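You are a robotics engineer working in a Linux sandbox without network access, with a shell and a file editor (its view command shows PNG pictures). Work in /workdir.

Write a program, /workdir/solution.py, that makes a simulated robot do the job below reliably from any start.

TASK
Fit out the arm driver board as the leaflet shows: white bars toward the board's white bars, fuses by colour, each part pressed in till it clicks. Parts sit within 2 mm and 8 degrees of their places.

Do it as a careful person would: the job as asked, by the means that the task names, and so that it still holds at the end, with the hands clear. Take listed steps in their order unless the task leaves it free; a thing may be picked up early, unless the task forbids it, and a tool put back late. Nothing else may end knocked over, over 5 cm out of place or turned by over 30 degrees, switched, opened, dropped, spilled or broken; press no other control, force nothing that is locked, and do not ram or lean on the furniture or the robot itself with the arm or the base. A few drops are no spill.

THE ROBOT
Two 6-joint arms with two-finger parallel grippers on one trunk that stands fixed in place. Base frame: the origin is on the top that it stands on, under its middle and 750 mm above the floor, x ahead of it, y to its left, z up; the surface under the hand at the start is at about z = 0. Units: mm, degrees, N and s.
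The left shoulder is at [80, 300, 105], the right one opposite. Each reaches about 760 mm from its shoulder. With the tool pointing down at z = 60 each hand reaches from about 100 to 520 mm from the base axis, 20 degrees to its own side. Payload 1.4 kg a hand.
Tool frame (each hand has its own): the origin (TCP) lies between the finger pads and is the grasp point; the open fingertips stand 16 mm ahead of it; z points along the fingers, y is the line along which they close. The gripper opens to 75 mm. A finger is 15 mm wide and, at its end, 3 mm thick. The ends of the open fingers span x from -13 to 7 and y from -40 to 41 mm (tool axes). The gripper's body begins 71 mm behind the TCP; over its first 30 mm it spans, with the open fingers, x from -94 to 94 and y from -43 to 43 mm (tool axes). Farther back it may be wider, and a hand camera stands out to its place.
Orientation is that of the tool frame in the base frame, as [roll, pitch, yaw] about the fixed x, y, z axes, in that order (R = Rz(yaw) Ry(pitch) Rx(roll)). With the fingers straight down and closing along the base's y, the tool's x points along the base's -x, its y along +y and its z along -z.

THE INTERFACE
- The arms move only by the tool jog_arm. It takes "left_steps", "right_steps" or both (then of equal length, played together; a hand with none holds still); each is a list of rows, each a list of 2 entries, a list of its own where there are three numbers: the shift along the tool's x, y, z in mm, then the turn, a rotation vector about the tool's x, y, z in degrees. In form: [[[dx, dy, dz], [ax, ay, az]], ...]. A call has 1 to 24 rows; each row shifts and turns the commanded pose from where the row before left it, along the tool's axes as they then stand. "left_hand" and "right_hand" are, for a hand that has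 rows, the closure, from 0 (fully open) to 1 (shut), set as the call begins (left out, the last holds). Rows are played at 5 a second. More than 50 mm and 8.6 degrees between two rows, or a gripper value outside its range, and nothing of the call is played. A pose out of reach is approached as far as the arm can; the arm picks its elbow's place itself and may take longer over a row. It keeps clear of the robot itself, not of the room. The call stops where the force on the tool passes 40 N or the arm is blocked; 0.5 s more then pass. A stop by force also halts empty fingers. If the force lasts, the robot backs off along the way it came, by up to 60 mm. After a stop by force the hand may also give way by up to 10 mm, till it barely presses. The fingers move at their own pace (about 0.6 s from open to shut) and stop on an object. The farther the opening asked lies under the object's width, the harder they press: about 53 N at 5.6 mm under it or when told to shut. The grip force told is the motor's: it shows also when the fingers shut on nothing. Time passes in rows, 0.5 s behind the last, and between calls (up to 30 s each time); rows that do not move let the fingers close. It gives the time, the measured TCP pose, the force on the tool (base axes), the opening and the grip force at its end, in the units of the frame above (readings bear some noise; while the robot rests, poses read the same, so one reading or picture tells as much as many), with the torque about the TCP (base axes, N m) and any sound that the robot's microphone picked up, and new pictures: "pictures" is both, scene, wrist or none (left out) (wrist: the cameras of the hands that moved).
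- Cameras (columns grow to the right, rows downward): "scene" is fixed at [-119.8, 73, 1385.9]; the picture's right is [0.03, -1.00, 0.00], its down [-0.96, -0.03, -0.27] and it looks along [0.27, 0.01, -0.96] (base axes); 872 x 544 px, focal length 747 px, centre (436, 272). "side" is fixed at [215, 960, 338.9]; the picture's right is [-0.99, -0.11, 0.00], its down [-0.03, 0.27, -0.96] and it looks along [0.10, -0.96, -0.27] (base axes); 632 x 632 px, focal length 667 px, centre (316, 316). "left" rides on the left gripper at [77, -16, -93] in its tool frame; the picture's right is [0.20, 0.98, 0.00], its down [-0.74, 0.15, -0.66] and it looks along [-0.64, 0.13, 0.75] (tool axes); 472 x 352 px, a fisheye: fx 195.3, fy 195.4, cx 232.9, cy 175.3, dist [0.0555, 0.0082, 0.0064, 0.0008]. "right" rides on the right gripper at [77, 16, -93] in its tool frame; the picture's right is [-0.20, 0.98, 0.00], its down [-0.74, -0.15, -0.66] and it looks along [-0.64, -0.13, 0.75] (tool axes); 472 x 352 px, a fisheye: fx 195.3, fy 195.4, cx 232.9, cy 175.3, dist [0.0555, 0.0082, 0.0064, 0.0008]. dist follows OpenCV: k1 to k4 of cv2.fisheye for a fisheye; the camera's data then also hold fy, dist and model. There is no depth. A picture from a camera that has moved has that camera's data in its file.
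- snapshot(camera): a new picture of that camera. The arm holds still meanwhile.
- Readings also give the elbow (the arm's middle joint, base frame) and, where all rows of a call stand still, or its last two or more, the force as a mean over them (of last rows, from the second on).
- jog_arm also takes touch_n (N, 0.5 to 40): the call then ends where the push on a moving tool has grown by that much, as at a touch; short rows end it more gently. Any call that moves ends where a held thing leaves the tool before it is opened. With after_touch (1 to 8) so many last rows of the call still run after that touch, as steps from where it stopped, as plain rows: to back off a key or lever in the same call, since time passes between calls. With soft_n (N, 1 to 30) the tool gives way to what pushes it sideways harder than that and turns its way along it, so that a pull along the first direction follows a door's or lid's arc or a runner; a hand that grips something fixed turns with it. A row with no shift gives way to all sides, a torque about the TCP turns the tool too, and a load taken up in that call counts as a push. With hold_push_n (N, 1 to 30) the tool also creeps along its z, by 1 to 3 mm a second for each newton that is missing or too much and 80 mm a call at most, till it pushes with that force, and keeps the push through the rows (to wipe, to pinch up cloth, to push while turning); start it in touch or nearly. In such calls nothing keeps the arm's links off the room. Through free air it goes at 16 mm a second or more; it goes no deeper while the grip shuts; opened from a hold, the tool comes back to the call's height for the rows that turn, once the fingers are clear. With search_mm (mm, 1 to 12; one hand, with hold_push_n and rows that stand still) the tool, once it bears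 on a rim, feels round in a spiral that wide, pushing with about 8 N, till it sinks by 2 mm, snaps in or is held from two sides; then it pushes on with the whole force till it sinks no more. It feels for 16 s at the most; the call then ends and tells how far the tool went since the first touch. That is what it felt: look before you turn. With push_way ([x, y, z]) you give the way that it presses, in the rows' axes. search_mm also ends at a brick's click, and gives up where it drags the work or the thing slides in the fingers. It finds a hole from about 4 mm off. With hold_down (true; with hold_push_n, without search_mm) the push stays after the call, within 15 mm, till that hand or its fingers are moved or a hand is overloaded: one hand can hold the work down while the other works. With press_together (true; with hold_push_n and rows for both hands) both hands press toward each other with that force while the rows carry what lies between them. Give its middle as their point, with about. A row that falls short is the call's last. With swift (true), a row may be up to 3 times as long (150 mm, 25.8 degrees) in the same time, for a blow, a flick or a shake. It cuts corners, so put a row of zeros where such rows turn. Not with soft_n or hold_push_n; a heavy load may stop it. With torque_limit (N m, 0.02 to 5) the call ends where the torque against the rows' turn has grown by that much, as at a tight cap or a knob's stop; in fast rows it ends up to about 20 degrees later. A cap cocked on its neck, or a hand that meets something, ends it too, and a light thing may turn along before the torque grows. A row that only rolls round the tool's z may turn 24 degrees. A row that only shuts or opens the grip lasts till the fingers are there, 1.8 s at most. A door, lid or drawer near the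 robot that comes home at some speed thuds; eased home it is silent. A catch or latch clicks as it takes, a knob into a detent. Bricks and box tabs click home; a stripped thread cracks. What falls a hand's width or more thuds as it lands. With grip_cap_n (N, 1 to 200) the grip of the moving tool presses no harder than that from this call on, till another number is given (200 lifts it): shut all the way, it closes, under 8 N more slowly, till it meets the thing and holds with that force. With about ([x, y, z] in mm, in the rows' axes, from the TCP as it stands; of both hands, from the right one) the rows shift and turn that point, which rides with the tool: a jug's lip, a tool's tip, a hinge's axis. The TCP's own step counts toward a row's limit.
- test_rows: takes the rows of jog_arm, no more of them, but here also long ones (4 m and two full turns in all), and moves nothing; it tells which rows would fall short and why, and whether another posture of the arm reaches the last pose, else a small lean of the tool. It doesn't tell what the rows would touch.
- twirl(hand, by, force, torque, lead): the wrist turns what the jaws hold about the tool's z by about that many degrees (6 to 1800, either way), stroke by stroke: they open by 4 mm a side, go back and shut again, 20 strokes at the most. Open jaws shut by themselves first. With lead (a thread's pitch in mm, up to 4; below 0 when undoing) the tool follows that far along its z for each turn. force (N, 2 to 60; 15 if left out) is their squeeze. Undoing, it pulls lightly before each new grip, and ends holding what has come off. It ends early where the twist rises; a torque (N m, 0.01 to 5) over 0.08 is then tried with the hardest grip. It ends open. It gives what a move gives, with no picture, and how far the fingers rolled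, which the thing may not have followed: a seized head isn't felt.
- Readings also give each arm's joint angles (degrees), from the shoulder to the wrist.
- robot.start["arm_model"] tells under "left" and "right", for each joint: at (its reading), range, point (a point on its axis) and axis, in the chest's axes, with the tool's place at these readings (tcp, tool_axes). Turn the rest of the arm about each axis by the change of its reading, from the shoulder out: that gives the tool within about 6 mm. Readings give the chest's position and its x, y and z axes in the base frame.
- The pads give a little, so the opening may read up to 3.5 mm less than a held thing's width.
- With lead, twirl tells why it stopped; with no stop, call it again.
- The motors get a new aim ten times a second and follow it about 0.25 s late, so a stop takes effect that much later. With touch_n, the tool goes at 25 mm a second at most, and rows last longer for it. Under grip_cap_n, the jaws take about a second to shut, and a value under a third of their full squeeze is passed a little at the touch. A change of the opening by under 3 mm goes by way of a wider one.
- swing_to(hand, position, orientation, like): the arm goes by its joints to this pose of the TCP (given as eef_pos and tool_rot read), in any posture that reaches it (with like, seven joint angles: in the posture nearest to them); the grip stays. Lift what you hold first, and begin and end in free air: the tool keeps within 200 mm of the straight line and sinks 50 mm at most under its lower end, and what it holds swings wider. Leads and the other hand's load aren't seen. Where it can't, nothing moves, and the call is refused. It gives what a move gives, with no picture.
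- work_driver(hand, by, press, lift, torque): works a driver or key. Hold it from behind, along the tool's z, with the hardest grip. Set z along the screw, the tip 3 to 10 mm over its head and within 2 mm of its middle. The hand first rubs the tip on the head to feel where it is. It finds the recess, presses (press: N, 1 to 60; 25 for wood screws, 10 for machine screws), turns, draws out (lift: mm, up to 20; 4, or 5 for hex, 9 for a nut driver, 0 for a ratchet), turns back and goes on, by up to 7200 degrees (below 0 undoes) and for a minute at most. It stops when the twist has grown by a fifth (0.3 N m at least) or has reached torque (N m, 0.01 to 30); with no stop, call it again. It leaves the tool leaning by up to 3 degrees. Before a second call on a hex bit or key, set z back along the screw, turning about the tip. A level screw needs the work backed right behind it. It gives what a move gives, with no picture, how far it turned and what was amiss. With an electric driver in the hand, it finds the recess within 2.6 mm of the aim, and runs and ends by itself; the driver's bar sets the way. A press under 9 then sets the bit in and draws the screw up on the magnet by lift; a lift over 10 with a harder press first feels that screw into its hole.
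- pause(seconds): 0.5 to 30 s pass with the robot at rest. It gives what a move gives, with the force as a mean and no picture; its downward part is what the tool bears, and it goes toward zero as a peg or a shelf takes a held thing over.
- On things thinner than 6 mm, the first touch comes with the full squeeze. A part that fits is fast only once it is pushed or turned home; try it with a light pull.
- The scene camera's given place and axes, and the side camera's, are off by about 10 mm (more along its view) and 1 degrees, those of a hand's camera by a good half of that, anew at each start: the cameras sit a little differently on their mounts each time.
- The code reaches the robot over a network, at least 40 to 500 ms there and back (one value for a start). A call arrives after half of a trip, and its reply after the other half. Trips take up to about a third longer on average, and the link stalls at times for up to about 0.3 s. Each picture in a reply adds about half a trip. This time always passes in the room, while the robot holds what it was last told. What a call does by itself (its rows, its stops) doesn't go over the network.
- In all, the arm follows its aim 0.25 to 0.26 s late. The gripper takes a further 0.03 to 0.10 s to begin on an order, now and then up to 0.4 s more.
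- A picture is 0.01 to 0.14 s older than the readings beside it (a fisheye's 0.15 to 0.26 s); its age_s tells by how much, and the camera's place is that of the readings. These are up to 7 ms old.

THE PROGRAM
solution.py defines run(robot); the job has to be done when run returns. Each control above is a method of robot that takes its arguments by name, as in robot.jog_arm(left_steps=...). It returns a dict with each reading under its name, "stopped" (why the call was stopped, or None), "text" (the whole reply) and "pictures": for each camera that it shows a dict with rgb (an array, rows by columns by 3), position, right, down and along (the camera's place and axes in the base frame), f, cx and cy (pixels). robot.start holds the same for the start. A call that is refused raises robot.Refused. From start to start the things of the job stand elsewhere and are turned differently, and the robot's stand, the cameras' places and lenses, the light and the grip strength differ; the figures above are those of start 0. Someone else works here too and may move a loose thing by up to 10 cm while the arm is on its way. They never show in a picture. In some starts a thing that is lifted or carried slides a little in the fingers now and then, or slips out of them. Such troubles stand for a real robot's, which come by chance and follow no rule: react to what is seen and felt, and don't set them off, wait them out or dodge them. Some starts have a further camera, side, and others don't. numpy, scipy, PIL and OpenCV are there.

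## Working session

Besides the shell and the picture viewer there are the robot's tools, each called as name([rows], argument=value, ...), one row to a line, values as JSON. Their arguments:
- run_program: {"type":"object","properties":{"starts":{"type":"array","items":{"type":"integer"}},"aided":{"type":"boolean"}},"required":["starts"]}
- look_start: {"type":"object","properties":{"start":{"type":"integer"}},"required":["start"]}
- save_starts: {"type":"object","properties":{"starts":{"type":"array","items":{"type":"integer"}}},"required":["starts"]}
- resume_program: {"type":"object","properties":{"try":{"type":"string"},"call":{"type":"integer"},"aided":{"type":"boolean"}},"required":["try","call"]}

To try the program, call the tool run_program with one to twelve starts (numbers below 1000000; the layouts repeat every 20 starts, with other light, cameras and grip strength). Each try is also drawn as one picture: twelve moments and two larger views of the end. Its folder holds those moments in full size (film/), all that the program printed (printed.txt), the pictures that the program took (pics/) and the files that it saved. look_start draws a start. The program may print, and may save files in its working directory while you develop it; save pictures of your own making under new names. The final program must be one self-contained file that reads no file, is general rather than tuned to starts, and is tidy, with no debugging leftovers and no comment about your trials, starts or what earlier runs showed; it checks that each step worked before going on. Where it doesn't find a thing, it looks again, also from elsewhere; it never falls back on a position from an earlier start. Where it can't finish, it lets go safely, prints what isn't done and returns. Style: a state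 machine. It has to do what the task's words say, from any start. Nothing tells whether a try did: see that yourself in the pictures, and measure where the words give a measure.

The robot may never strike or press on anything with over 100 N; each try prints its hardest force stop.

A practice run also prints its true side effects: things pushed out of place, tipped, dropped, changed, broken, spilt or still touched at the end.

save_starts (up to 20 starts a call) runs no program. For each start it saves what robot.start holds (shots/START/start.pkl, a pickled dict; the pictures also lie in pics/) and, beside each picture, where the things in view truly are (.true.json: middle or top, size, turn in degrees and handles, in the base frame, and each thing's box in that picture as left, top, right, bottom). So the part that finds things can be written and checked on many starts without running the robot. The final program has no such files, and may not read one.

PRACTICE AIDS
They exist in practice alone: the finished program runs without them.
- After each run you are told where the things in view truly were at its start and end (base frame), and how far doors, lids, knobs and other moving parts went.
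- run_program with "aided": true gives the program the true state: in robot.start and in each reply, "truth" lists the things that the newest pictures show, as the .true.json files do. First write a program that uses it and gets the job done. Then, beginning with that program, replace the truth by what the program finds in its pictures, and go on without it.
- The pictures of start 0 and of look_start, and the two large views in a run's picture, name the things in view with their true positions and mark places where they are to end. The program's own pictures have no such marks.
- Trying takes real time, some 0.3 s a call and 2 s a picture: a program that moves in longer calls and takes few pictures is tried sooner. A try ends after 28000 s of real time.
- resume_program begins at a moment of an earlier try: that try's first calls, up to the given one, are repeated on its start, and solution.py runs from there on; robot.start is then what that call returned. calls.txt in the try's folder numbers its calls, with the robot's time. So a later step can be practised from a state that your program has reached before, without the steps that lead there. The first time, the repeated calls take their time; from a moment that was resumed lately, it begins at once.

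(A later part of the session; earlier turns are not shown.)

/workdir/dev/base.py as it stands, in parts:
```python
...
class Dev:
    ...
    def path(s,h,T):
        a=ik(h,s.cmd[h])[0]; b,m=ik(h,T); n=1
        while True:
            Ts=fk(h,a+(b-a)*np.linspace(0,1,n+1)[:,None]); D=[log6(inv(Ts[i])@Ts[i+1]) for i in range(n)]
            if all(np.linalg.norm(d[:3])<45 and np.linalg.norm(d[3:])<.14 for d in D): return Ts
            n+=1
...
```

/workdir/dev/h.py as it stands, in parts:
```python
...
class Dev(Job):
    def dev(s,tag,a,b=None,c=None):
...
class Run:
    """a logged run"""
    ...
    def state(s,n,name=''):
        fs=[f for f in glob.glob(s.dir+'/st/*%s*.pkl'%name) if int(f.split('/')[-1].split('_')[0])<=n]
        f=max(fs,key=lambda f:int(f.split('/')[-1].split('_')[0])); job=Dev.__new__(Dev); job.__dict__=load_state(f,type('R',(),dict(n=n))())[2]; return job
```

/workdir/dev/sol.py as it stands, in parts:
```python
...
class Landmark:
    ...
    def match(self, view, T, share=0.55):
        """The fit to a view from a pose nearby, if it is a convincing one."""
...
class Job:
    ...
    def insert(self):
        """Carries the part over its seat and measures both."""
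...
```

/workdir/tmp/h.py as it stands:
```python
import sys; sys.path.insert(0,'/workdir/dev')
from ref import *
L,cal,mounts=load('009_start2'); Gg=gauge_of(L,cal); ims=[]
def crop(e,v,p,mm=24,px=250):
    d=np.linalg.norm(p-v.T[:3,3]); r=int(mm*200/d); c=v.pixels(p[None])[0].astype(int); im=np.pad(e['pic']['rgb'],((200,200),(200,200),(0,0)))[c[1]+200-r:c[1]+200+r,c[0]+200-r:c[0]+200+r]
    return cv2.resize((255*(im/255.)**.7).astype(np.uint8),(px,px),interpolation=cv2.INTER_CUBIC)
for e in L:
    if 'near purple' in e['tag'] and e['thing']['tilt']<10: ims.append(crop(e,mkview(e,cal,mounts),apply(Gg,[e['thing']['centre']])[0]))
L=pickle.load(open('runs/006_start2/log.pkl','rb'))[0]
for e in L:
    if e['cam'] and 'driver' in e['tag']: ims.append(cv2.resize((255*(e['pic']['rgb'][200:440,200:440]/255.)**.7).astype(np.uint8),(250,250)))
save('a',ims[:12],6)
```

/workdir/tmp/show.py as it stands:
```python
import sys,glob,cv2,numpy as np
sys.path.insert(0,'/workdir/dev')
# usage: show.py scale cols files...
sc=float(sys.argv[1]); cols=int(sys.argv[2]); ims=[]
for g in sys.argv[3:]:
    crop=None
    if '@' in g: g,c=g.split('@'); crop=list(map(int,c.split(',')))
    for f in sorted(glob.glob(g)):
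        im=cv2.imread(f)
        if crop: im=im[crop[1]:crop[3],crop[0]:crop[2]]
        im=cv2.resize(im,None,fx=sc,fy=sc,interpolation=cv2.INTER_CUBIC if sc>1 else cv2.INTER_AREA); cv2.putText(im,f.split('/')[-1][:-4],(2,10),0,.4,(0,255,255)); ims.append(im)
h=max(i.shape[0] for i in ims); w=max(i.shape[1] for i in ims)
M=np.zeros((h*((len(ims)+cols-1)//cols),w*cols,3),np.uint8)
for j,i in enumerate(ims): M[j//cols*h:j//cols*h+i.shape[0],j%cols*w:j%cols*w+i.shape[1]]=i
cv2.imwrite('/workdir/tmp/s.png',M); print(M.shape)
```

View /workdir/tmp/s.png

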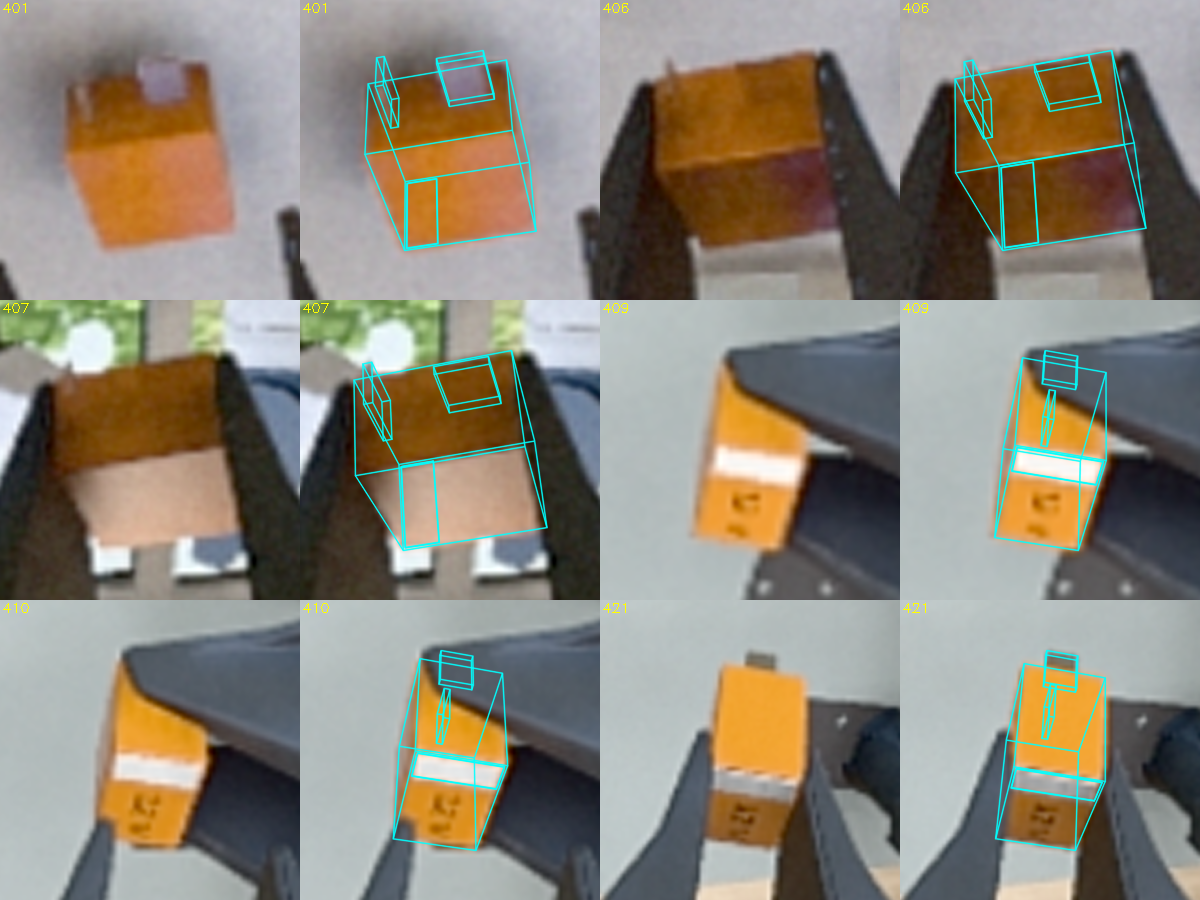

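```bash
cd /workdir; awk '/locate relay/{f=1} f' runs/022_start13/dev.txt | grep -v "trim\|pinned\| board d\|aim \|offset" | cut -c1-150 | head -60; echo ......;  sed -n '600,780p' runs/022_start7/dev.txt | grep -v "trim\|pinned\| board d\|aim \|offset" | cut -c1-150 | head -80
```

```text
[393 1255s cpu 179 real 2460,292M] locate relay
   measure relay [ 348.42 -460.15   11.39] ag 0.50 ex 511 col 0.63 tilt 89
[397 1270s cpu 181 real 2478,292M] decide relay
   plan 6.6 down[192. -34.] | r w22 g12 c0.2 p[ 0. -9. 23.] z[ 0.  1. -0.] | r w22 g12 c0.2 p[ 0. -9. 23.] z[ 0.  1. -0.]
[397 1270s cpu 186 real 2483,292M] pick relay
   398 hover d[-0.14  1.41  0.88  1.11  0.37 -0.39] ag 0.49 ex 145
   401 at d[-0.34 -1.77  0.76  0.34  0.23  0.21]
   402 grip gap 22.1 of 22.5
   403 held d[-0.24 -2.93  0.09 -5.93  0.79  0.24] ag 0.45 ex 28
[403 1293s cpu 187 real 2506,292M] route relay
   plan 6.2 down[143. -12.] | r w22 g0 c0.0 p[-0. -8. 23.] z[0.  1.  0.1] | r w22 g12 c0.0 p[-0. -8. 23.] z[0.  1.  0.1]
[403 1293s cpu 192 real 2511,292M] set_down relay
   404 held d[-0.13 -1.59  0.16 -3.88  0.23 -0.18] ag 0.47 ex 6 | slid d[-0.25 -4.15 -0.   -8.2   0.58 -0.69] ex 87
[409 1313s cpu 192 real 2540,292M] locate relay
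   measure relay [164.19   7.19   8.18] ag 0.33 ex 582 col 0.77 tilt 90
[412 1325s cpu 194 real 2553,292M] decide relay
   plan 4.0 hand[ 274. -179.  239.] | l w22 g12 c0.4 p[ 0.  9. 13.] z[ 0.  -1.   0.3] | r w16 g7 c0.5 p[-2.  0. 34.] z[ 0.  0. -1.]
[412 1325s cpu 194 real 2554,292M] pick relay
   415 hover d[ 0.4  -0.72  1.52  0.24 -0.86 -0.57] ag 0.70 ex 424
   418 at d[-1.74  0.06 -1.43 -0.38 -0.12 -0.33]
   419 grip gap 21.8 of 22.5
   420 held d[-0.29  1.84  1.02  0.62 -0.24  1.49] ag 0.71 ex 354
[420 1349s cpu 195 real 2580,292M] route relay
   plan 6.5 down[268. 231.] | l w22 g0 c0.0 p[ 1.  8. 10.] z[-0.  -1.   0.3] | l w22 g12 c0.1 p[ 1.  8. 10.] z[-0.  -1.   0.3]
[420 1349s cpu 201 real 2588,292M] set_down relay
   421 held d[ 0.04 -0.27 -0.09 -0.39  0.08 -0.61] ag 0.80 ex 593
[425 1370s cpu 202 real 2614,292M] locate relay
   measure relay [262.89 243.4   13.24] ag 0.43 ex 539 col 0.78 tilt 90
[427 1377s cpu 203 real 2623,292M] decide relay
   plan 5.0 hand[ 265. -173.  228.] | l w22 g12 c1.4 p[ 0.  9. 13.] z[ 0.  -1.   0.3] | r w16 g7 c0.5 p[-2.  0. 34.] z[ 0.  0. -1.]
[427 1377s cpu 204 real 2624,292M] pick relay
   428 hover d[ 1.14  1.07 -0.33 -0.63  0.16  0.43] ag 0.71 ex 454
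   434 at d[ 1.95  0.02 -0.53  1.3   0.39  0.36]
   435 grip gap 22.0 of 22.5
   436 held d[-0.52  0.23  0.46  1.1   0.69 -2.21] ag 0.81 ex 513
[436 1400s cpu 204 real 2643,292M] route relay
   plan 6.7 down[194. -70.] | l w22 g0 c0.0 p[-0. 10. 15.] z[ 0.  -1.   0.3] | l w22 g12 c0.2 p[-0. 10. 15.] z[ 0.  -1.   0.3]
[436 1400s cpu 211 real 2650,293M] set_down relay
   437 held d[-0.01  0.04  0.03 -0.75  0.06 -0.39] ag 0.78 ex 487
[441 1420s cpu 211 real 2676,293M] locate relay
   measure relay [221.2  -61.4    7.86] ag 0.49 ex 443 col 0.36 tilt 90
[447 1444s cpu 212 real 2703,293M] decide relay
   plan 4.2 hand[207. -92. 216.] | l w22 g12 c0.4 p[ 0.  8. 10.] z[ 0.  -1.   0.3] | r w16 g7 c0.8 p[-4.  0. 40.] z[ 0.3  0.  -1. ]
[447 1444s cpu 213 real 2704,293M] pick relay
   450 hover d[-0.57 -0.11  0.87 -0.47 -0.53 -0.46] ag 0.61 ex 319
   453 at d[ 2.47 -1.56 -0.32  0.2  -0.08 -0.37]
   454 grip gap 21.8 of 22.5
   455 held d[ 0.91 -0.55  0.24  0.88 -1.01 -0.12] ag 0.53 ex 289
[455 1471s cpu 214 real 2728,293M] route relay
   plan 3.5 hand[206. -54. 174.] | l w22 g0 c0.0 p[-1.  9.  7.] z[ 0.  -1.   0.3] | r w16 g7 c0.5 p[-4.  0. 37.] z[ 0.3  0.  -1. ]
[455 1471s cpu 215 real 2729,293M] hand_over relay
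   456 held d[-0.12  0.64  0.03  1.7  -0.05  0.24] ag 0.64 ex 170 | slid d[-0.19  0.95 -1.18  0.56  0.25  0.13] ex 188
   457 offered d[-1.02  2.85 -0.65 -3.13  0.7  -0.12] ag 0.61 ex 376
   458 offered d[-0.61 -0.5   0.08 -1.13 -0.06 -0.61] ag 0.59 ex 390
   460 at d[ 1.88 -4.17 -0.84 -0.49  0.9  -0.05]
   ** 460 the fingers did not get to their place
[463 1494s cpu 215 real 2761,293M] route relay
   plan 3.5 hand[ 248. -187.  174.] | l w22 g0 c0.0 p[-1.  8.  7.] z[ 0.  -1.   0.3] | r w16 g7 c0.5 p[-4.  0. 37.] z[ 0.3  0.  -1. ]
[463 1494s cpu 216 real 2762,293M] hand_over relay
   465 held d[-0.06  0.05 -0.53 -0.18  0.05 -0.22] ag 0.68 ex 292
......
[409 1320s cpu 237 real 2561,284M] press yellow fuse
   ! 410 heard : snap
[411 1326s cpu 237 real 2581,284M] release yellow fuse
   414 seated d[-0.7  -0.08  1.33  0.82 -1.44  0.27] ag 0.67 ex 282
      reverse ag 0.67 ex 282
[414 1331s cpu 238 real 2590,285M] choose yellow fuse
[414 1331s cpu 238 real 2590,285M] locate plug
   measure plug [ 265.26 -548.95   16.23] ag 0.72 ex 715 col 0.43 tilt 0
   measure relay [ 338.77 -552.76    6.01] ag 0.44 ex 319 col 0.26 tilt 90
[418 1347s cpu 240 real 2606,293M] decide plug
   plan 0.0 seat[ 26. -48.] | r w14 g12 c0.0 p[-2.  0. 28.] z[ 0.  0. -1.] | r w14 g7 c0.0 p[-2.  0. 28.] z[ 0.  0. -1.]
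[418 1347s cpu 241 real 2607,294M] pick plug
   419 hover d[-0.38 -0.76 -0.08 -0.18 -0.85  0.45] ag 0.84 ex 837
   424 at d[-0.51  0.17 -0.14  0.11 -0.56 -0.37]
   425 grip gap 12.9 of 13.5
   426 held d[ 0.93 -0.41 -1.96  0.83  1.18 -1.63] ag 0.55 ex 353
[426 1363s cpu 241 real 2620,294M] route plug
   plan 0.0 seat[ 26. -48.] | r w14 g0 c0.0 p[-3.  1. 30.] z[ 0. -0. -1.] | r w14 g7 c0.0 p[-3.  1. 30.] z[ 0. -0. -1.]
[426 1363s cpu 242 real 2621,294M] insert plug
   427 held d[-0.38 -0.05 -0.41 -0.16  0.95  0.54] ag 0.57 ex 310 | slid d[-0.57  0.17  1.07 -0.26 -0.09 -0.03] ex 347
[427 1366s cpu 242 real 2626,336M] post_watcher plug
   428 lookout 94, best 0.85, at [-177.93   90.93  149.09]
[428 1373s cpu 242 real 2635,336M] approach plug
[429 1374s cpu 242 real 2638,336M] align plug
   430 held d[-1.36 -0.19  2.33 -1.63 -0.16 -0.6 ] ag 0.37 ex 278 | slid d[-4.22 -0.3  -0.73 -0.56  8.98  0.42] ex 292
[432 1380s cpu 244 real 2647,303M] press plug
   ! 433 heard : snap
[434 1386s cpu 244 real 2667,303M] release plug
   437 seated d[-1.09 -0.52  1.85 -1.02 -0.57  2.25] ag 0.81 ex 728
      reverse ag 0.59 ex 408
[437 1391s cpu 245 real 2677,327M] choose plug
[437 1391s cpu 245 real 2677,327M] locate plug
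   measure plug [ 269.61 -429.33   11.53] ag 0.43 ex 292 col 0.61 tilt 89
[440 1403s cpu 247 real 2691,327M] decide plug
   plan 7.4 down[351.  41.] | r w22 g12 c0.3 p[ 0. -9. 22.] z[ 0.   1.  -0.3] | r w22 g12 c0.3 p[ 0. -9. 22.] z[ 0.   1.  -0.3]
[440 1403s cpu 253 real 2698,327M] pick plug
   441 hover d[-0.21  0.53 -0.01  1.68  0.69 -1.08] ag 0.04 ex 307
   ** 441 it has moved
[441 1414s cpu 253 real 2707,327M] locate plug
   measure plug [ 268.4  -430.06   11.39] ag 0.68 ex 442 col 0.78 tilt 88
[443 1422s cpu 255 real 2717,327M] decide plug
   plan 7.1 down[200.   4.] | r w22 g12 c0.2 p[ 0. 10. 16.] z[ 0. -1. -0.] | r w22 g12 c0.4 p[ 0. 10. 16.] z[ 0. -1. -0.]
[443 1422s cpu 262 real 2724,327M] pick plug
   445 hover d[ 0.25 -0.56 -0.17 -0.97  1.06  1.15] ag 0.85 ex 354
   448 at d[ 1.2  -1.09  0.29 -0.1  -0.29 -0.48]
   449 grip gap 21.1 of 21.5
   450 held d[-0.27  2.87  0.37  8.87  0.28  1.14] ag 0.66 ex 300 | slid d[  0.2   -1.94  -2.36 -19.27   0.22  -0.97] ex 336
[450 1446s cpu 263 real 2745,327M] route plug
   plan 7.0 down[272.  10.] | r w22 g0 c0.0 p[ 0.  9. 14.] z[-0.  -1.   0.2] | r w22 g12 c0.5 p[ 0.  9. 14.] z[-0.  -1.   0.2]
[450 1446s cpu 268 real 2752,327M] set_down plug
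   452 held d[ 0.04 -0.05 -0.06 -0.16  0.02 -0.12] ag 0.61 ex 339
[456 1470s cpu 268 real 2781,327M] locate plug
   measure plug [263.12  15.58  12.59] ag 0.62 ex 380 col 0.56 tilt 87
[458 1479s cpu 270 real 2793,327M] decide plug
   plan 4.6 hand[ 263. -129.  214.] | l w22 g12 c1.2 p[ 0. 12. 12.] z[ 0. -1. -0.] | r w14 g7 c0.3 p[ 1.  0. 30.] z[ 0.  0. -1.]
[458 1479s cpu 271 real 2794,327M] pick plug
   460 hover d[-0.45  0.61  0.91  0.06 -0.04  0.37] ag 0.53 ex 382
   465 at d[-1.52  0.36 -1.29  0.2  -0.3  -0.08]
   466 grip gap 20.7 of 21.5
   467 held d[-0.5  -0.4   0.6   0.08  1.42 -1.61] ag 0.73 ex 354 | slid d[ 0.15 -0.29 -0.24  0.39 -0.55  0.85] ex 370
[467 1501s cpu 271 real 2815,327M] route plug
   plan 4.5 hand[280. -68. 197.] | l w22 g0 c0.0 p[-0. 14. 10.] z[ 0. -1. -0.] | r w14 g7 c1.5 p[ 4.  0. 30.] z[-0.3  0.  -1. ]
[467 1501s cpu 272 real 2815,327M] hand_over plug
   468 held d[ 0.24  0.03 -0.08 -1.65 -0.47 -0.08] ag 0.78 ex 585
   470 offered d[2.42 3.02 0.8  2.83 0.29 0.96] ag 0.73 ex 624
   471 offered d[ 0.65 -0.04 -0.27  1.31 -1.05 -0.13] ag 0.81 ex 734
   477 at d[-1.86  0.39  1.03 -1.91 -0.61 -0.45]
   478 grip gap 12.9 of 13.5
   481 held d[-3.9   0.47 -2.38  0.79  0.19 -0.05] ag 0.66 ex 543
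[481 1533s cpu 272 real 2858,327M] route plug
   plan 1.0 seat[ 66. -48.] | r w14 g0 c0.0 p[ 6. -0. 32.] z[-0.3 -0.  -1. ] | r w14 g7 c1.0 p[ 6. -0. 32.] z[-0.3 -0.  -1. ]
[481 1533s cpu 273 real 2858,328M] insert plug
   483 held d[ 0.29 -0.11  0.67 -0.21 -0.1  -0.36] ag 0.53 ex 249 | slid d[ 4.23 -0.74  2.96 -0.97 -1.82  0.17] ex 270
[483 1541s cpu 273 real 2871,328M] post_watcher plug
   484 lookout 86, best 2.09, at [-50.66 146.72 119.27]
[484 1547s cpu 274 real 2880,328M] approach plug
[485 1549s cpu 274 real 2883,328M] align plug
   486 held d[ 1.87 -0.15  1.76 -0.34  0.87  0.21] ag 0.48 ex 303
[488 1556s cpu 277 real 2896,295M] press plug
   ! 489 heard : snap
```

```bash
cd /workdir; python3 tmp/crop.py 022_start13 398,403,415,420,450,455,457,458,465
```

```text
(no output)
```

View /workdir/tmp/s.png

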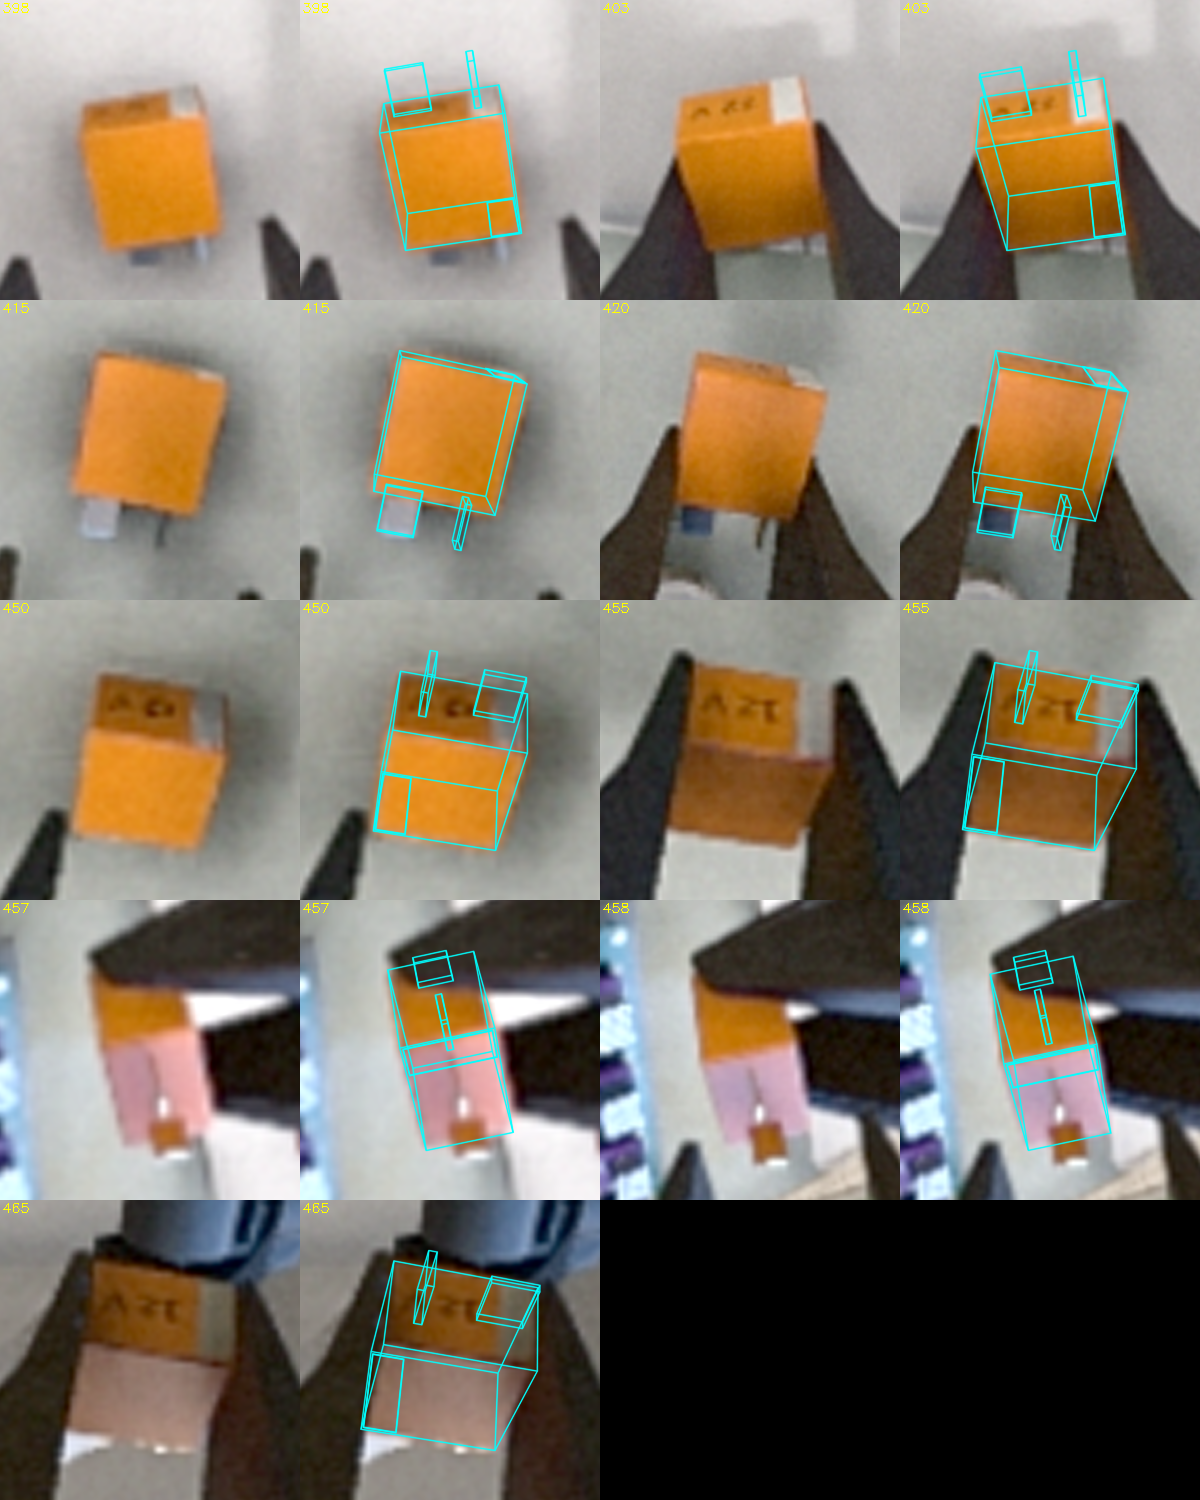

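```bash
cd /workdir; awk '/locate driver/{f=1} f' runs/022_start9/dev.txt | grep -v "trim\|pinned\| board d\|aim \|offset" | grep "measure\|\*\*\|hover\|plan\|snap" | cut -c1-150 | head -90
```

```text
   measure driver [455.42 -59.75  13.94] ag 0.52 ex 527 col 0.20 tilt 3
   plan 1.7 seat[-22.  41.] | r w16 g12 c1.0 p[ 4.  4. 31.] z[-0.3  0.  -1. ] | r w16 g7 c0.6 p[ 4.  4. 31.] z[-0.3  0.  -1. ]
   107 hover d[ 1.51 -1.94 -1.14 -1.47 -3.26  0.57] ag 0.77 ex 726
   plan 0.3 seat[-22.  41.] | r w16 g0 c0.0 p[ 6.  4. 31.] z[-0.2 -0.  -1. ] | r w16 g7 c0.3 p[ 6.  4. 31.] z[-0.2 -0.  -1. ]
   ! 119 heard : snap
   measure driver [311.02 421.4   19.6 ] ag 0.68 ex 671 col 0.34 tilt 1
   plan 2.1 seat[-66.  41.] | l w33 g12 c1.0 p[-2.  0. 24.] z[ 0.3  0.  -1. ] | l w33 g7 c1.1 p[-2.  0. 24.] z[ 0.3  0.  -1. ]
   128 hover d[ 0.16 -0.48  0.3  -0.31 -0.53 -0.37] ag 0.71 ex 524
   plan 0.9 seat[-66.  41.] | l w33 g0 c0.0 p[-1.  0. 23.] z[ 0.3 -0.  -1. ] | l w33 g7 c0.9 p[-1.  0. 23.] z[ 0.3 -0.  -1. ]
   ! 142 heard : snap
   measure driver [467.4  372.94  18.91] ag 0.72 ex 767 col 0.28 tilt 1
   plan 0.9 seat[22. 41.] | l w16 g12 c0.3 p[-4.  4. 31.] z[ 0.3  0.  -1. ] | l w16 g7 c0.6 p[-4.  4. 31.] z[ 0.3  0.  -1. ]
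   150 hover d[-0.77 -0.81 -0.01  0.72  1.68 -0.11] ag 0.75 ex 817
   plan 0.3 seat[22. 41.] | l w16 g0 c0.0 p[-5.  4. 35.] z[ 0.2 -0.  -1. ] | l w16 g7 c0.3 p[-5.  4. 35.] z[ 0.2 -0.  -1. ]
   ** 167 it did not click
   ! 172 heard : snap
   measure driver [546.09 247.2   13.69] ag 0.59 ex 435 col 0.14 tilt 0
   plan 7.0 down[173. -50.] | l w17 g12 c2.6 p[ 0. 13. 30.] z[ 0.  -0.7 -0.7] | l w17 g12 c1.5 p[ 0. 13. 30.] z[ 0.  -0.7 -0.7]
   181 hover d[-0.18 -2.05  0.23  0.41 -0.34  2.42] ag 0.63 ex 23
   ** 181 it has moved
   measure driver [544.74 247.37  14.13] ag 0.66 ex 530 col 0.16 tilt 1
   ** 184 it cannot be taken where it lies
   measure driver [552.4  251.15  15.08] ag 0.64 ex 430 col 0.18 tilt 0
   plan 6.5 down[150. -49.] | l w17 g12 c2.1 p[ 0. 13. 30.] z[ 0.  -0.7 -0.7] | l w17 g12 c1.5 p[ 0. 13. 30.] z[ 0.  -0.7 -0.7]
   202 hover d[-0.26  1.31 -0.01 -0.43  0.01  0.32] ag 0.47 ex 23
   ** 202 it has moved
   measure driver [551.99 251.08  14.1 ] ag 0.65 ex 735 col 0.29 tilt 1
   plan 7.0 down[181. -85.] | l w17 g12 c2.6 p[ 0. 13. 30.] z[ 0.  -0.7 -0.7] | l w17 g12 c1.5 p[ 0. 13. 30.] z[ 0.  -0.7 -0.7]
   205 hover d[-1.04 -0.31  0.4   0.16 -0.19  1.25] ag 0.63 ex 24
   ** 205 it has moved
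   measure driver [552.15 253.47  15.25] ag 0.25 ex 139 col 0.11 tilt 9
   ** 207 it is not where it was
   measure driver [552.43 250.67  14.05] ag 0.67 ex 751 col 0.19 tilt 1
   plan 6.3 down[188.   1.] | l w17 g12 c1.8 p[ 0. 13. 30.] z[ 0.  -0.7 -0.7] | l w17 g12 c1.5 p[ 0. 13. 30.] z[ 0.  -0.7 -0.7]
   216 hover d[-0.35  1.3  -0.04 -0.15 -0.17  0.38] ag 0.57 ex 23
   ** 216 it has moved
   measure driver [552.41 250.7   15.31] ag 0.73 ex 580 col 0.19 tilt 1
   plan 6.3 down[196.  -4.] | l w17 g12 c1.9 p[ 0. 13. 30.] z[ 0.  -0.7 -0.7] | l w17 g12 c1.5 p[ 0. 13. 30.] z[ 0.  -0.7 -0.7]
   220 hover d[ 0.54  0.99  0.03 -0.11 -0.29  0.45] ag 0.59 ex 31
   ** 220 it has moved
   measure driver [552.21 251.1   14.5 ] ag 0.67 ex 747 col 0.30 tilt 1
   plan 7.5 down[194. -15.] | l w17 g12 c3.1 p[ 0. 13. 30.] z[ 0.  -0.7 -0.7] | l w17 g12 c1.5 p[ 0. 13. 30.] z[ 0.  -0.7 -0.7]
   223 hover d[-0.46 -0.72  0.42 -0.03  0.33  0.8 ] ag 0.56 ex 17
   ** 223 it has moved
   measure driver [551.91 251.26  13.42] ag 0.61 ex 686 col 0.15 tilt 2
   ** 225 it cannot be taken where it lies
   measure driver [526.44 270.94  15.42] ag 0.42 ex 307 col 0.15 tilt 105
   plan 4.8 hand[ 251. -123.  131.] | l w26 g12 c1.2 p[ 0. 11. 14.] z[ 0. -1. -0.] | r w16 g7 c0.6 p[ 2.  4. 32.] z[ 0.  0. -1.]
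   235 hover d[ 0.42 -1.52  0.42 -0.56 -0.65  0.03] ag 0.37 ex 230
   plan 3.6 hand[219. -84. 169.] | l w26 g0 c0.0 p[ 0. 13. 12.] z[ 0. -1.  0.] | r w16 g7 c0.6 p[ 4.  4. 31.] z[-0.3  0.  -1. ]
   plan 0.5 seat[66. 41.] | r w16 g0 c0.0 p[ 5.  4. 36.] z[-0.  -0.1 -1. ] | r w16 g7 c0.5 p[ 5.  4. 36.] z[-0.  -0.1 -1. ]
   ** 257 the board or the part has shifted
   plan 0.2 seat[66. 41.] | r w16 g0 c0.0 p[ 6.  4. 35.] z[-0.1 -0.1 -1. ] | r w16 g7 c0.2 p[ 6.  4. 35.] z[-0.1 -0.1 -1. ]
   ** 264 it did not click
   ** 272 it did not click
   ** 280 it did not click
   ** 288 it did not click
   ** 290 it has to be held otherwise
   plan 0.4 seat[66. 41.] | r w16 g0 c0.0 p[ 5.  4. 32.] z[-0.2 -0.1 -1. ] | r w16 g7 c0.4 p[ 5.  4. 32.] z[-0.2 -0.1 -1. ]
   ** 300 it did not click
   ** 305 it did not click
   ** 313 it did not click
   ** 318 it did not click
   ** 324 it did not click
   ** 332 it did not click
   ** 338 it did not click
   ** 340 it has to be held otherwise
   plan 0.3 seat[66. 41.] | r w16 g0 c0.0 p[ 5.  1. 32.] z[-0.2 -0.  -1. ] | r w16 g7 c0.3 p[ 5.  1. 32.] z[-0.2 -0.  -1. ]
   ** 351 it did not click
   ** 353 it has to be held otherwise
   plan 0.2 seat[66. 41.] | r w16 g0 c0.0 p[ 1.  2. 27.] z[-0.1 -0.1 -1. ] | r w16 g7 c0.2 p[ 1.  2. 27.] z[-0.1 -0.1 -1. ]
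   ** 360 it has to be held otherwise
   plan 0.2 seat[66. 41.] | r w16 g0 c0.0 p[ 5.  4. 33.] z[-0.2 -0.1 -1. ] | r w16 g7 c0.2 p[ 5.  4. 33.] z[-0.2 -0.1 -1. ]
   ** 371 it has to be held otherwise
   plan 0.4 seat[66. 41.] | r w16 g0 c0.0 p[ 8.  3. 36.] z[-0.2 -0.1 -1. ] | r w16 g7 c0.4 p[ 8.  3. 36.] z[-0.2 -0.1 -1. ]
   ** 375 the board or the part has shifted
```

```bash
cd /workdir; sed -n '720,1100p' runs/022_start7/dev.txt | grep "measure\|\*\*\|hover\|plan\|snap\|held\|grip" | cut -c1-150 | head -70
```

```text
   measure relay [ 130.15 -572.11   18.12] ag 0.86 ex 665 col 0.53 tilt 1
   plan 0.0 seat[43. -6.] | r w16 g12 c0.0 p[ 2.  0. 34.] z[ 0.  0. -1.] | r w16 g7 c0.0 p[ 2.  0. 34.] z[ 0.  0. -1.]
   499 hover d[-0.04 -0.58  0.7   0.23 -0.32  0.54] ag 0.90 ex 478
   504 grip gap 15.0 of 15.5
   505 held d[ 0.98 -0.14 -1.3  -1.21 -4.9   0.98] ag 0.23 ex 206 | slid d[-0.14  0.09  0.39  0.56  1.32 -0.5 ] ex 235
   plan 0.1 seat[43. -6.] | r w16 g0 c0.0 p[ 5. -1. 36.] z[-0.1  0.  -1. ] | r w16 g7 c0.1 p[ 5. -1. 36.] z[-0.1  0.  -1. ]
   507 held d[ 1.75 -0.36  0.92  0.   -2.81 -0.04] ag 0.44 ex 163 | slid d[ 0.83 -0.32  2.13 -0.15  2.25 -0.23] ex 204
   510 held d[-0.39  0.25  0.88  0.35  3.47 -1.34] ag 0.66 ex 199 | slid d[-0.23 -0.09  0.16 -0.05  1.08  0.35] ex 219
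   515 held d[ 0.04  0.01  0.05  0.1  -0.15  0.08] ag 0.58 ex 208
   ** 517 it did not click
   519 held d[ 0.91  0.07  0.84  0.22 -0.97 -0.39] ag 0.62 ex 108 | slid d[-0.25 -0.03  0.13 -0.04  1.07  0.02] ex 123
   527 held d[-0.46  0.01 -0.36 -0.04  0.71  0.06] ag 0.62 ex 209
   ** 529 it did not click
   531 held d[ 0.4   0.04  0.44  0.06 -0.22 -0.21] ag 0.61 ex 106 | slid d[-0.1   0.    0.04  0.    0.4   0.  ] ex 110
   534 held d[ 1.43 -0.47 -0.53 -0.67 -6.24  1.16] ag 0.49 ex 92
   ** 534 it has to be held otherwise
   plan 0.3 seat[43. -6.] | r w16 g0 c0.0 p[ 5. -0. 34.] z[-0.2  0.  -1. ] | r w16 g7 c0.3 p[ 5. -0. 34.] z[-0.2  0.  -1. ]
   537 held d[-1.9   0.12 -0.88  0.12  4.28  0.33] ag 0.38 ex 209 | slid d[-1.21 -0.02  0.2   0.04  4.26  0.35] ex 357
   ** 537 the board or the part has shifted
   plan 0.0 seat[43. -6.] | r w16 g0 c0.0 p[ 3. -0. 35.] z[-0.1  0.  -1. ] | r w16 g7 c0.0 p[ 3. -0. 35.] z[-0.1  0.  -1. ]
   538 held d[ 1.49 -0.06  0.56 -0.21 -4.32 -0.27] ag 0.49 ex 194 | slid d[-0.37  0.02  0.1   0.01  1.6  -0.24] ex 216
   541 held d[-0.69  0.54 -0.    0.64  2.26 -1.66] ag 0.53 ex 344
   ! 543 heard : snap
   measure relay [ 333.25 -546.29   11.72] ag 0.46 ex 400 col 0.60 tilt 91
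   plan 6.9 down[278. 107.] | r w22 g12 c0.5 p[ 0.  8. 18.] z[ 0.  -1.  -0.3] | r w22 g12 c0.5 p[ 0.  8. 18.] z[ 0.  -1.  -0.3]
   551 hover d[ 0.9  -1.16 -0.31 -1.17 -0.11  0.42] ag 0.21 ex 331
   ** 551 it has moved
   measure relay [ 333.19 -546.57   11.12] ag 0.52 ex 625 col 0.78 tilt 90
   plan 7.3 down[ 168. -145.] | r w22 g12 c0.3 p[ 0.  9. 16.] z[ 0. -1. -0.] | r w22 g12 c0.3 p[ 0.  9. 16.] z[ 0. -1. -0.]
   554 hover d[-0.29 -0.36 -0.83  0.9   0.39 -0.42] ag 0.25 ex 681
   ** 554 it has moved
   measure relay [ 333.3  -546.15   11.26] ag 0.35 ex 534 col 0.75 tilt 91
   plan 7.0 down[ 182. -139.] | r w22 g12 c0.3 p[ 0.  9. 16.] z[ 0. -1. -0.] | r w22 g12 c0.3 p[ 0.  9. 16.] z[ 0. -1. -0.]
   557 hover d[-0.6  -0.2  -0.01  0.44  0.54 -2.06] ag 0.12 ex 615
   ** 557 it has moved
   measure relay [ 333.15 -546.4    11.99] ag 0.33 ex 475 col 0.66 tilt 91
   plan 6.9 down[213.  96.] | r w22 g12 c0.3 p[ 0.  9. 16.] z[ 0. -1. -0.] | r w22 g12 c0.4 p[ 0.  9. 16.] z[ 0. -1. -0.]
   560 hover d[ 0.05 -0.84 -1.23  0.94  0.25 -1.42] ag 0.18 ex 718
   ** 560 it has moved
   measure relay [ 332.77 -546.57   11.66] ag 0.42 ex 332 col 0.72 tilt 90
   plan 7.2 down[305.  93.] | r w22 g12 c0.4 p[ 0.  8. 18.] z[ 0.  -1.  -0.3] | r w22 g12 c0.6 p[ 0.  8. 18.] z[ 0.  -1.  -0.3]
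   563 hover d[ 1.06 -1.18 -1.44  0.69 -0.17 -0.56] ag 0.15 ex 370
   ** 563 it has moved
   measure relay [ 332.89 -547.31   11.54] ag 0.39 ex 416 col 0.62 tilt 89
   plan 7.1 down[233.  95.] | r w22 g12 c0.3 p[ 0.  9. 16.] z[ 0. -1. -0.] | r w22 g12 c0.7 p[ 0.  9. 16.] z[ 0. -1. -0.]
   566 hover d[-0.62 -0.34 -0.53  2.32  0.4  -1.25] ag 0.30 ex 675
   ** 566 it has moved
   measure relay [ 332.92 -546.21   11.5 ] ag 0.40 ex 486 col 0.78 tilt 90
   plan 6.9 down[255.  94.] | r w22 g12 c0.4 p[ 0.  8. 18.] z[ 0.  -1.  -0.3] | r w22 g12 c0.4 p[ 0.  8. 18.] z[ 0.  -1.  -0.3]
   569 hover d[ 0.13 -0.9  -1.33  0.49  0.42 -0.16] ag 0.21 ex 418
   ** 569 it has moved
   measure relay [ 333.31 -545.84   11.48] ag 0.30 ex 428 col 0.56 tilt 90
   plan 7.4 down[234. 113.] | r w22 g12 c0.4 p[ 0.  8. 18.] z[ 0.  -1.  -0.3] | r w22 g12 c0.4 p[ 0.  8. 18.] z[ 0.  -1.  -0.3]
   572 hover d[-0.13 -0.49 -0.88  0.19  0.68  0.07] ag 0.29 ex 376
   ** 572 it has moved
   measure relay [ 333.19 -545.8    11.73] ag 0.51 ex 348 col 0.68 tilt 91
   plan 6.9 down[211.  95.] | r w22 g12 c0.5 p[ 0.  8. 18.] z[ 0.  -1.  -0.3] | r w22 g12 c0.5 p[ 0.  8. 18.] z[ 0.  -1.  -0.3]
   575 hover d[ 1.59 -1.45 -0.07 -0.84 -0.52 -0.54] ag 0.17 ex 269
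   ** 575 it has moved
   measure relay [ 332.73 -546.23   11.5 ] ag 0.35 ex 474 col 0.64 tilt 90
   plan 7.0 down[307.  99.] | r w22 g12 c0.4 p[ 0.  8. 18.] z[ 0.  -1.  -0.3] | r w22 g12 c0.6 p[ 0.  8. 18.] z[ 0.  -1.  -0.3]
   578 hover d[ 1.14 -1.14 -1.32  0.13  0.06 -0.12] ag 0.19 ex 384
   ** 578 it has moved
   measure relay [ 333.88 -546.65   11.78] ag 0.34 ex 599 col 0.73 tilt 90
   plan 7.4 down[316. 105.] | r w22 g12 c0.4 p[ 0.  8. 18.] z[ 0.  -1.  -0.3] | r w22 g12 c0.4 p[ 0.  8. 18.] z[ 0.  -1.  -0.3]
   581 hover d[ 0.63 -0.85  0.36  0.02  0.06  0.17] ag 0.15 ex 359
   ** 581 it has moved
   measure relay [ 333.48 -547.03   11.44] ag 0.55 ex 560 col 0.72 tilt 90
   plan 7.6 down[ 211. -148.] | r w22 g12 c0.3 p[ 0.  9. 16.] z[ 0. -1. -0.] | r w22 g12 c0.3 p[ 0.  9. 16.] z[ 0. -1. -0.]
   584 hover d[-0.64 -0.9  -0.08  1.6   0.54  0.11] ag 0.27 ex 618
```

```bash
cd /workdir; python3 tmp/show.py 3.2 3 runs/022_start7/m/{441,551,554,557,560,563}_hover.png runs/022_start9/m/{181,202,235}_hover.png runs/022_start9/m/{240,241,242,243,244,245,246,247}_{held,offered}.png runs/022_start9/m/25?_held.png
```

```text
(1284, 1248, 3)
```

View /workdir/tmp/s.png

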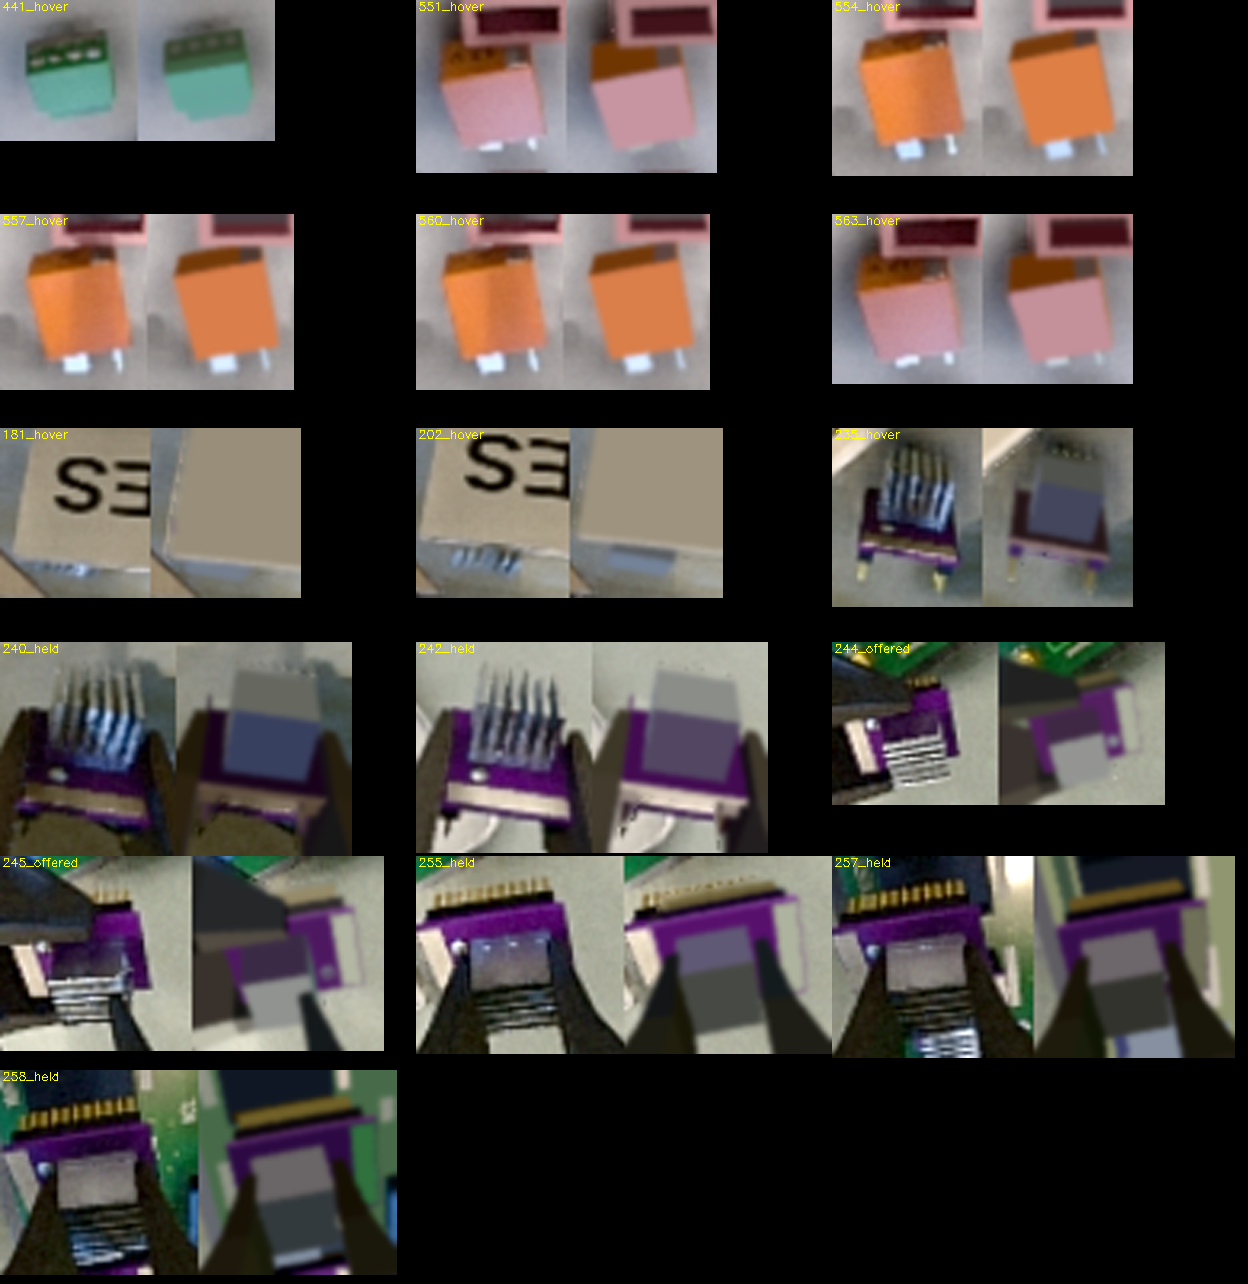

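```bash
cd /workdir; ls runs | tr '\n' ' '; echo; awk '{print $2}' tmp/mem.txt | sort -n | tail -1; awk '{print $3}' tmp/mem.txt | sort -n | tail -1; ps aux | grep -c mem.txt; sed -n 1,161p src/a_geometry.py | grep -n "^def \|^class \|^import\|^from"; grep -c "heard : snap" runs/02*/dev.txt runs/019*/dev.txt
```

```text
002_start2 003_start16 004_start0 005_start2 006_start2 007_start17 007_start2 007_start5 008_start2 009_start2 010_start10 010_start13 010_start17 010_start19 010_start3 010_start5 011_start2 012_start2 013_start2 014_start2 015_start2 016_start2 017_start2 018_start2 019_start2 020_start2 021_start1 021_start12 021_start4 021_start6 021_start8 022_start13 022_start14 022_start15 022_start21 022_start3 022_start5 022_start7 022_start9 
2339
3.79
1
6:import contextlib
7:import copy
8:import itertools
9:from collections import Counter
10:from dataclasses import dataclass, replace
11:from functools import cached_property
13:import cv2
14:import numpy as np
15:from scipy.spatial import ConvexHull
16:from scipy.spatial.transform import Rotation
24:def rot(axis, angle):
36:def pose(R=np.eye(3), p=(0, 0, 0)):
43:def shift(x=0.0, y=0.0, z=0.0):
47:def flat_pose(x, y, yaw, z=0.0):
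51:def yaw_of(T):
55:def inv(T):
60:def apply(T, points):
65:def exp6(v):
72:def log6(T):
77:def gap_between(A, B):
83:def blend(A, B, shares):
88:def spread(mm, degrees):
93:def carried_spread(T, mm, degrees):
113:def links(side, q):
122:def forward(side, q):
126:def inverse(side, T):
146:def gravity_load(q):
158:def tool_pose(p, yaw=0.0, pitch=0.0, roll=0.0):
runs/020_start2/dev.txt:0
runs/021_start1/dev.txt:2
runs/021_start12/dev.txt:13
runs/021_start4/dev.txt:8
runs/021_start6/dev.txt:7
runs/021_start8/dev.txt:13
runs/022_start13/dev.txt:11
runs/022_start14/dev.txt:13
runs/022_start15/dev.txt:12
runs/022_start21/dev.txt:13
runs/022_start3/dev.txt:13
runs/022_start5/dev.txt:13
runs/022_start7/dev.txt:12
runs/022_start9/dev.txt:5
runs/019_start2/dev.txt:10
```

```bash
cd /workdir; cat > tmp/ds.py <<'E'
"""episodes: views of one part from locate to release / set_down, as a compact pickle"""
import sys,re; sys.path.insert(0,'dev')
from h import *
out=[]
for name in sys.argv[1:]:
    try: r=Run(name)
    except Exception as e: print(name,e); continue
    F={(f[0],f[1]):f for f in r.F}; TR={t[0]:t for t in r.trace}
    ep=None; loc=None
    for line in open(r.dir+'/dev.txt'):
        m=re.match(r'\[(\d+) .*\] (\w+) ?(.*)',line)
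        if m:
            n,st,kind=int(m[1]),m[2],m[3].strip()
            if st=='locate': loc=n
            if st=='decide' and loc is not None:
                ep=dict(run=name,kind=kind,locate=[k for k in r.VN if loc<k<=n][-2:],decide=n,views=[],end=None); out.append(ep); loc=None; held=None
            if st in('release','set_down','lose','drag') and ep and not ep['end']: ep['end']=st
            if st in('locate','release','search','survey'): ep=None
            continue
        m=re.match(r'\s+(\d+) (hover|held|offered) ',line)
        if m and ep and (int(m[1]),m[2]) in F:
            n,tag=int(m[1]),m[2]; f=F[n,tag]
            ep['views'].append((n,tag,f[3]))
pickle.dump(out,open('tmp/eps.pkl','wb'))
from collections import Counter
print(len(out),Counter((e['kind'].split()[-1],e['end']) for e in out))
E
python3 tmp/ds.py 021_start1 021_start12 021_start4 021_start6 021_start8 022_start13 022_start14 022_start15 022_start21 022_start3 022_start5 022_start7 022_start9; ls runs/021_start12/st | head -8; python3 - <<'E'
import sys; sys.path.insert(0,'/workdir/dev')
from h import *
r=Run('021_start12'); j=r.state(100,'decide'); print(j.part.kind.name, list(j.__dict__))
E
```

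```text
215 Counter({('driver', 'release'): 47, ('fuse', 'release'): 28, ('fuse', 'set_down'): 18, ('plug', 'release'): 18, ('relay', None): 17, ('display', 'release'): 13, ('processor', 'release'): 12, ('fuse', None): 12, ('relay', 'release'): 12, ('driver', None): 8, ('relay', 'set_down'): 7, ('driver', 'set_down'): 5, ('processor', 'set_down'): 4, ('plug', 'set_down'): 3, ('display', 'set_down'): 2, ('display', 'drag'): 2, ('driver', 'drag'): 2, ('processor', None): 1, ('display', None): 1, ('fuse', 'drag'): 1, ('fuse', 'lose'): 1, ('plug', None): 1})
026_choose_104.0.pkl
028_decide_141.2.pkl
035_route_156.7.pkl
037_align_165.2.pkl
048_choose_186.6.pkl
051_decide_200.8.pkl
058_route_222.2.pkl
060_align_230.6.pkl
processor ['robot', 'calibration', 'world', 'mover', 'planner', 'arms', 'kind', 'part', 'plan', 'board', 'last_seen', 'holder', 'held', 'width', 'watcher', 'parked', 'failed', 'setbacks', 'misses', 'reviews', 'rob', 'state']
```

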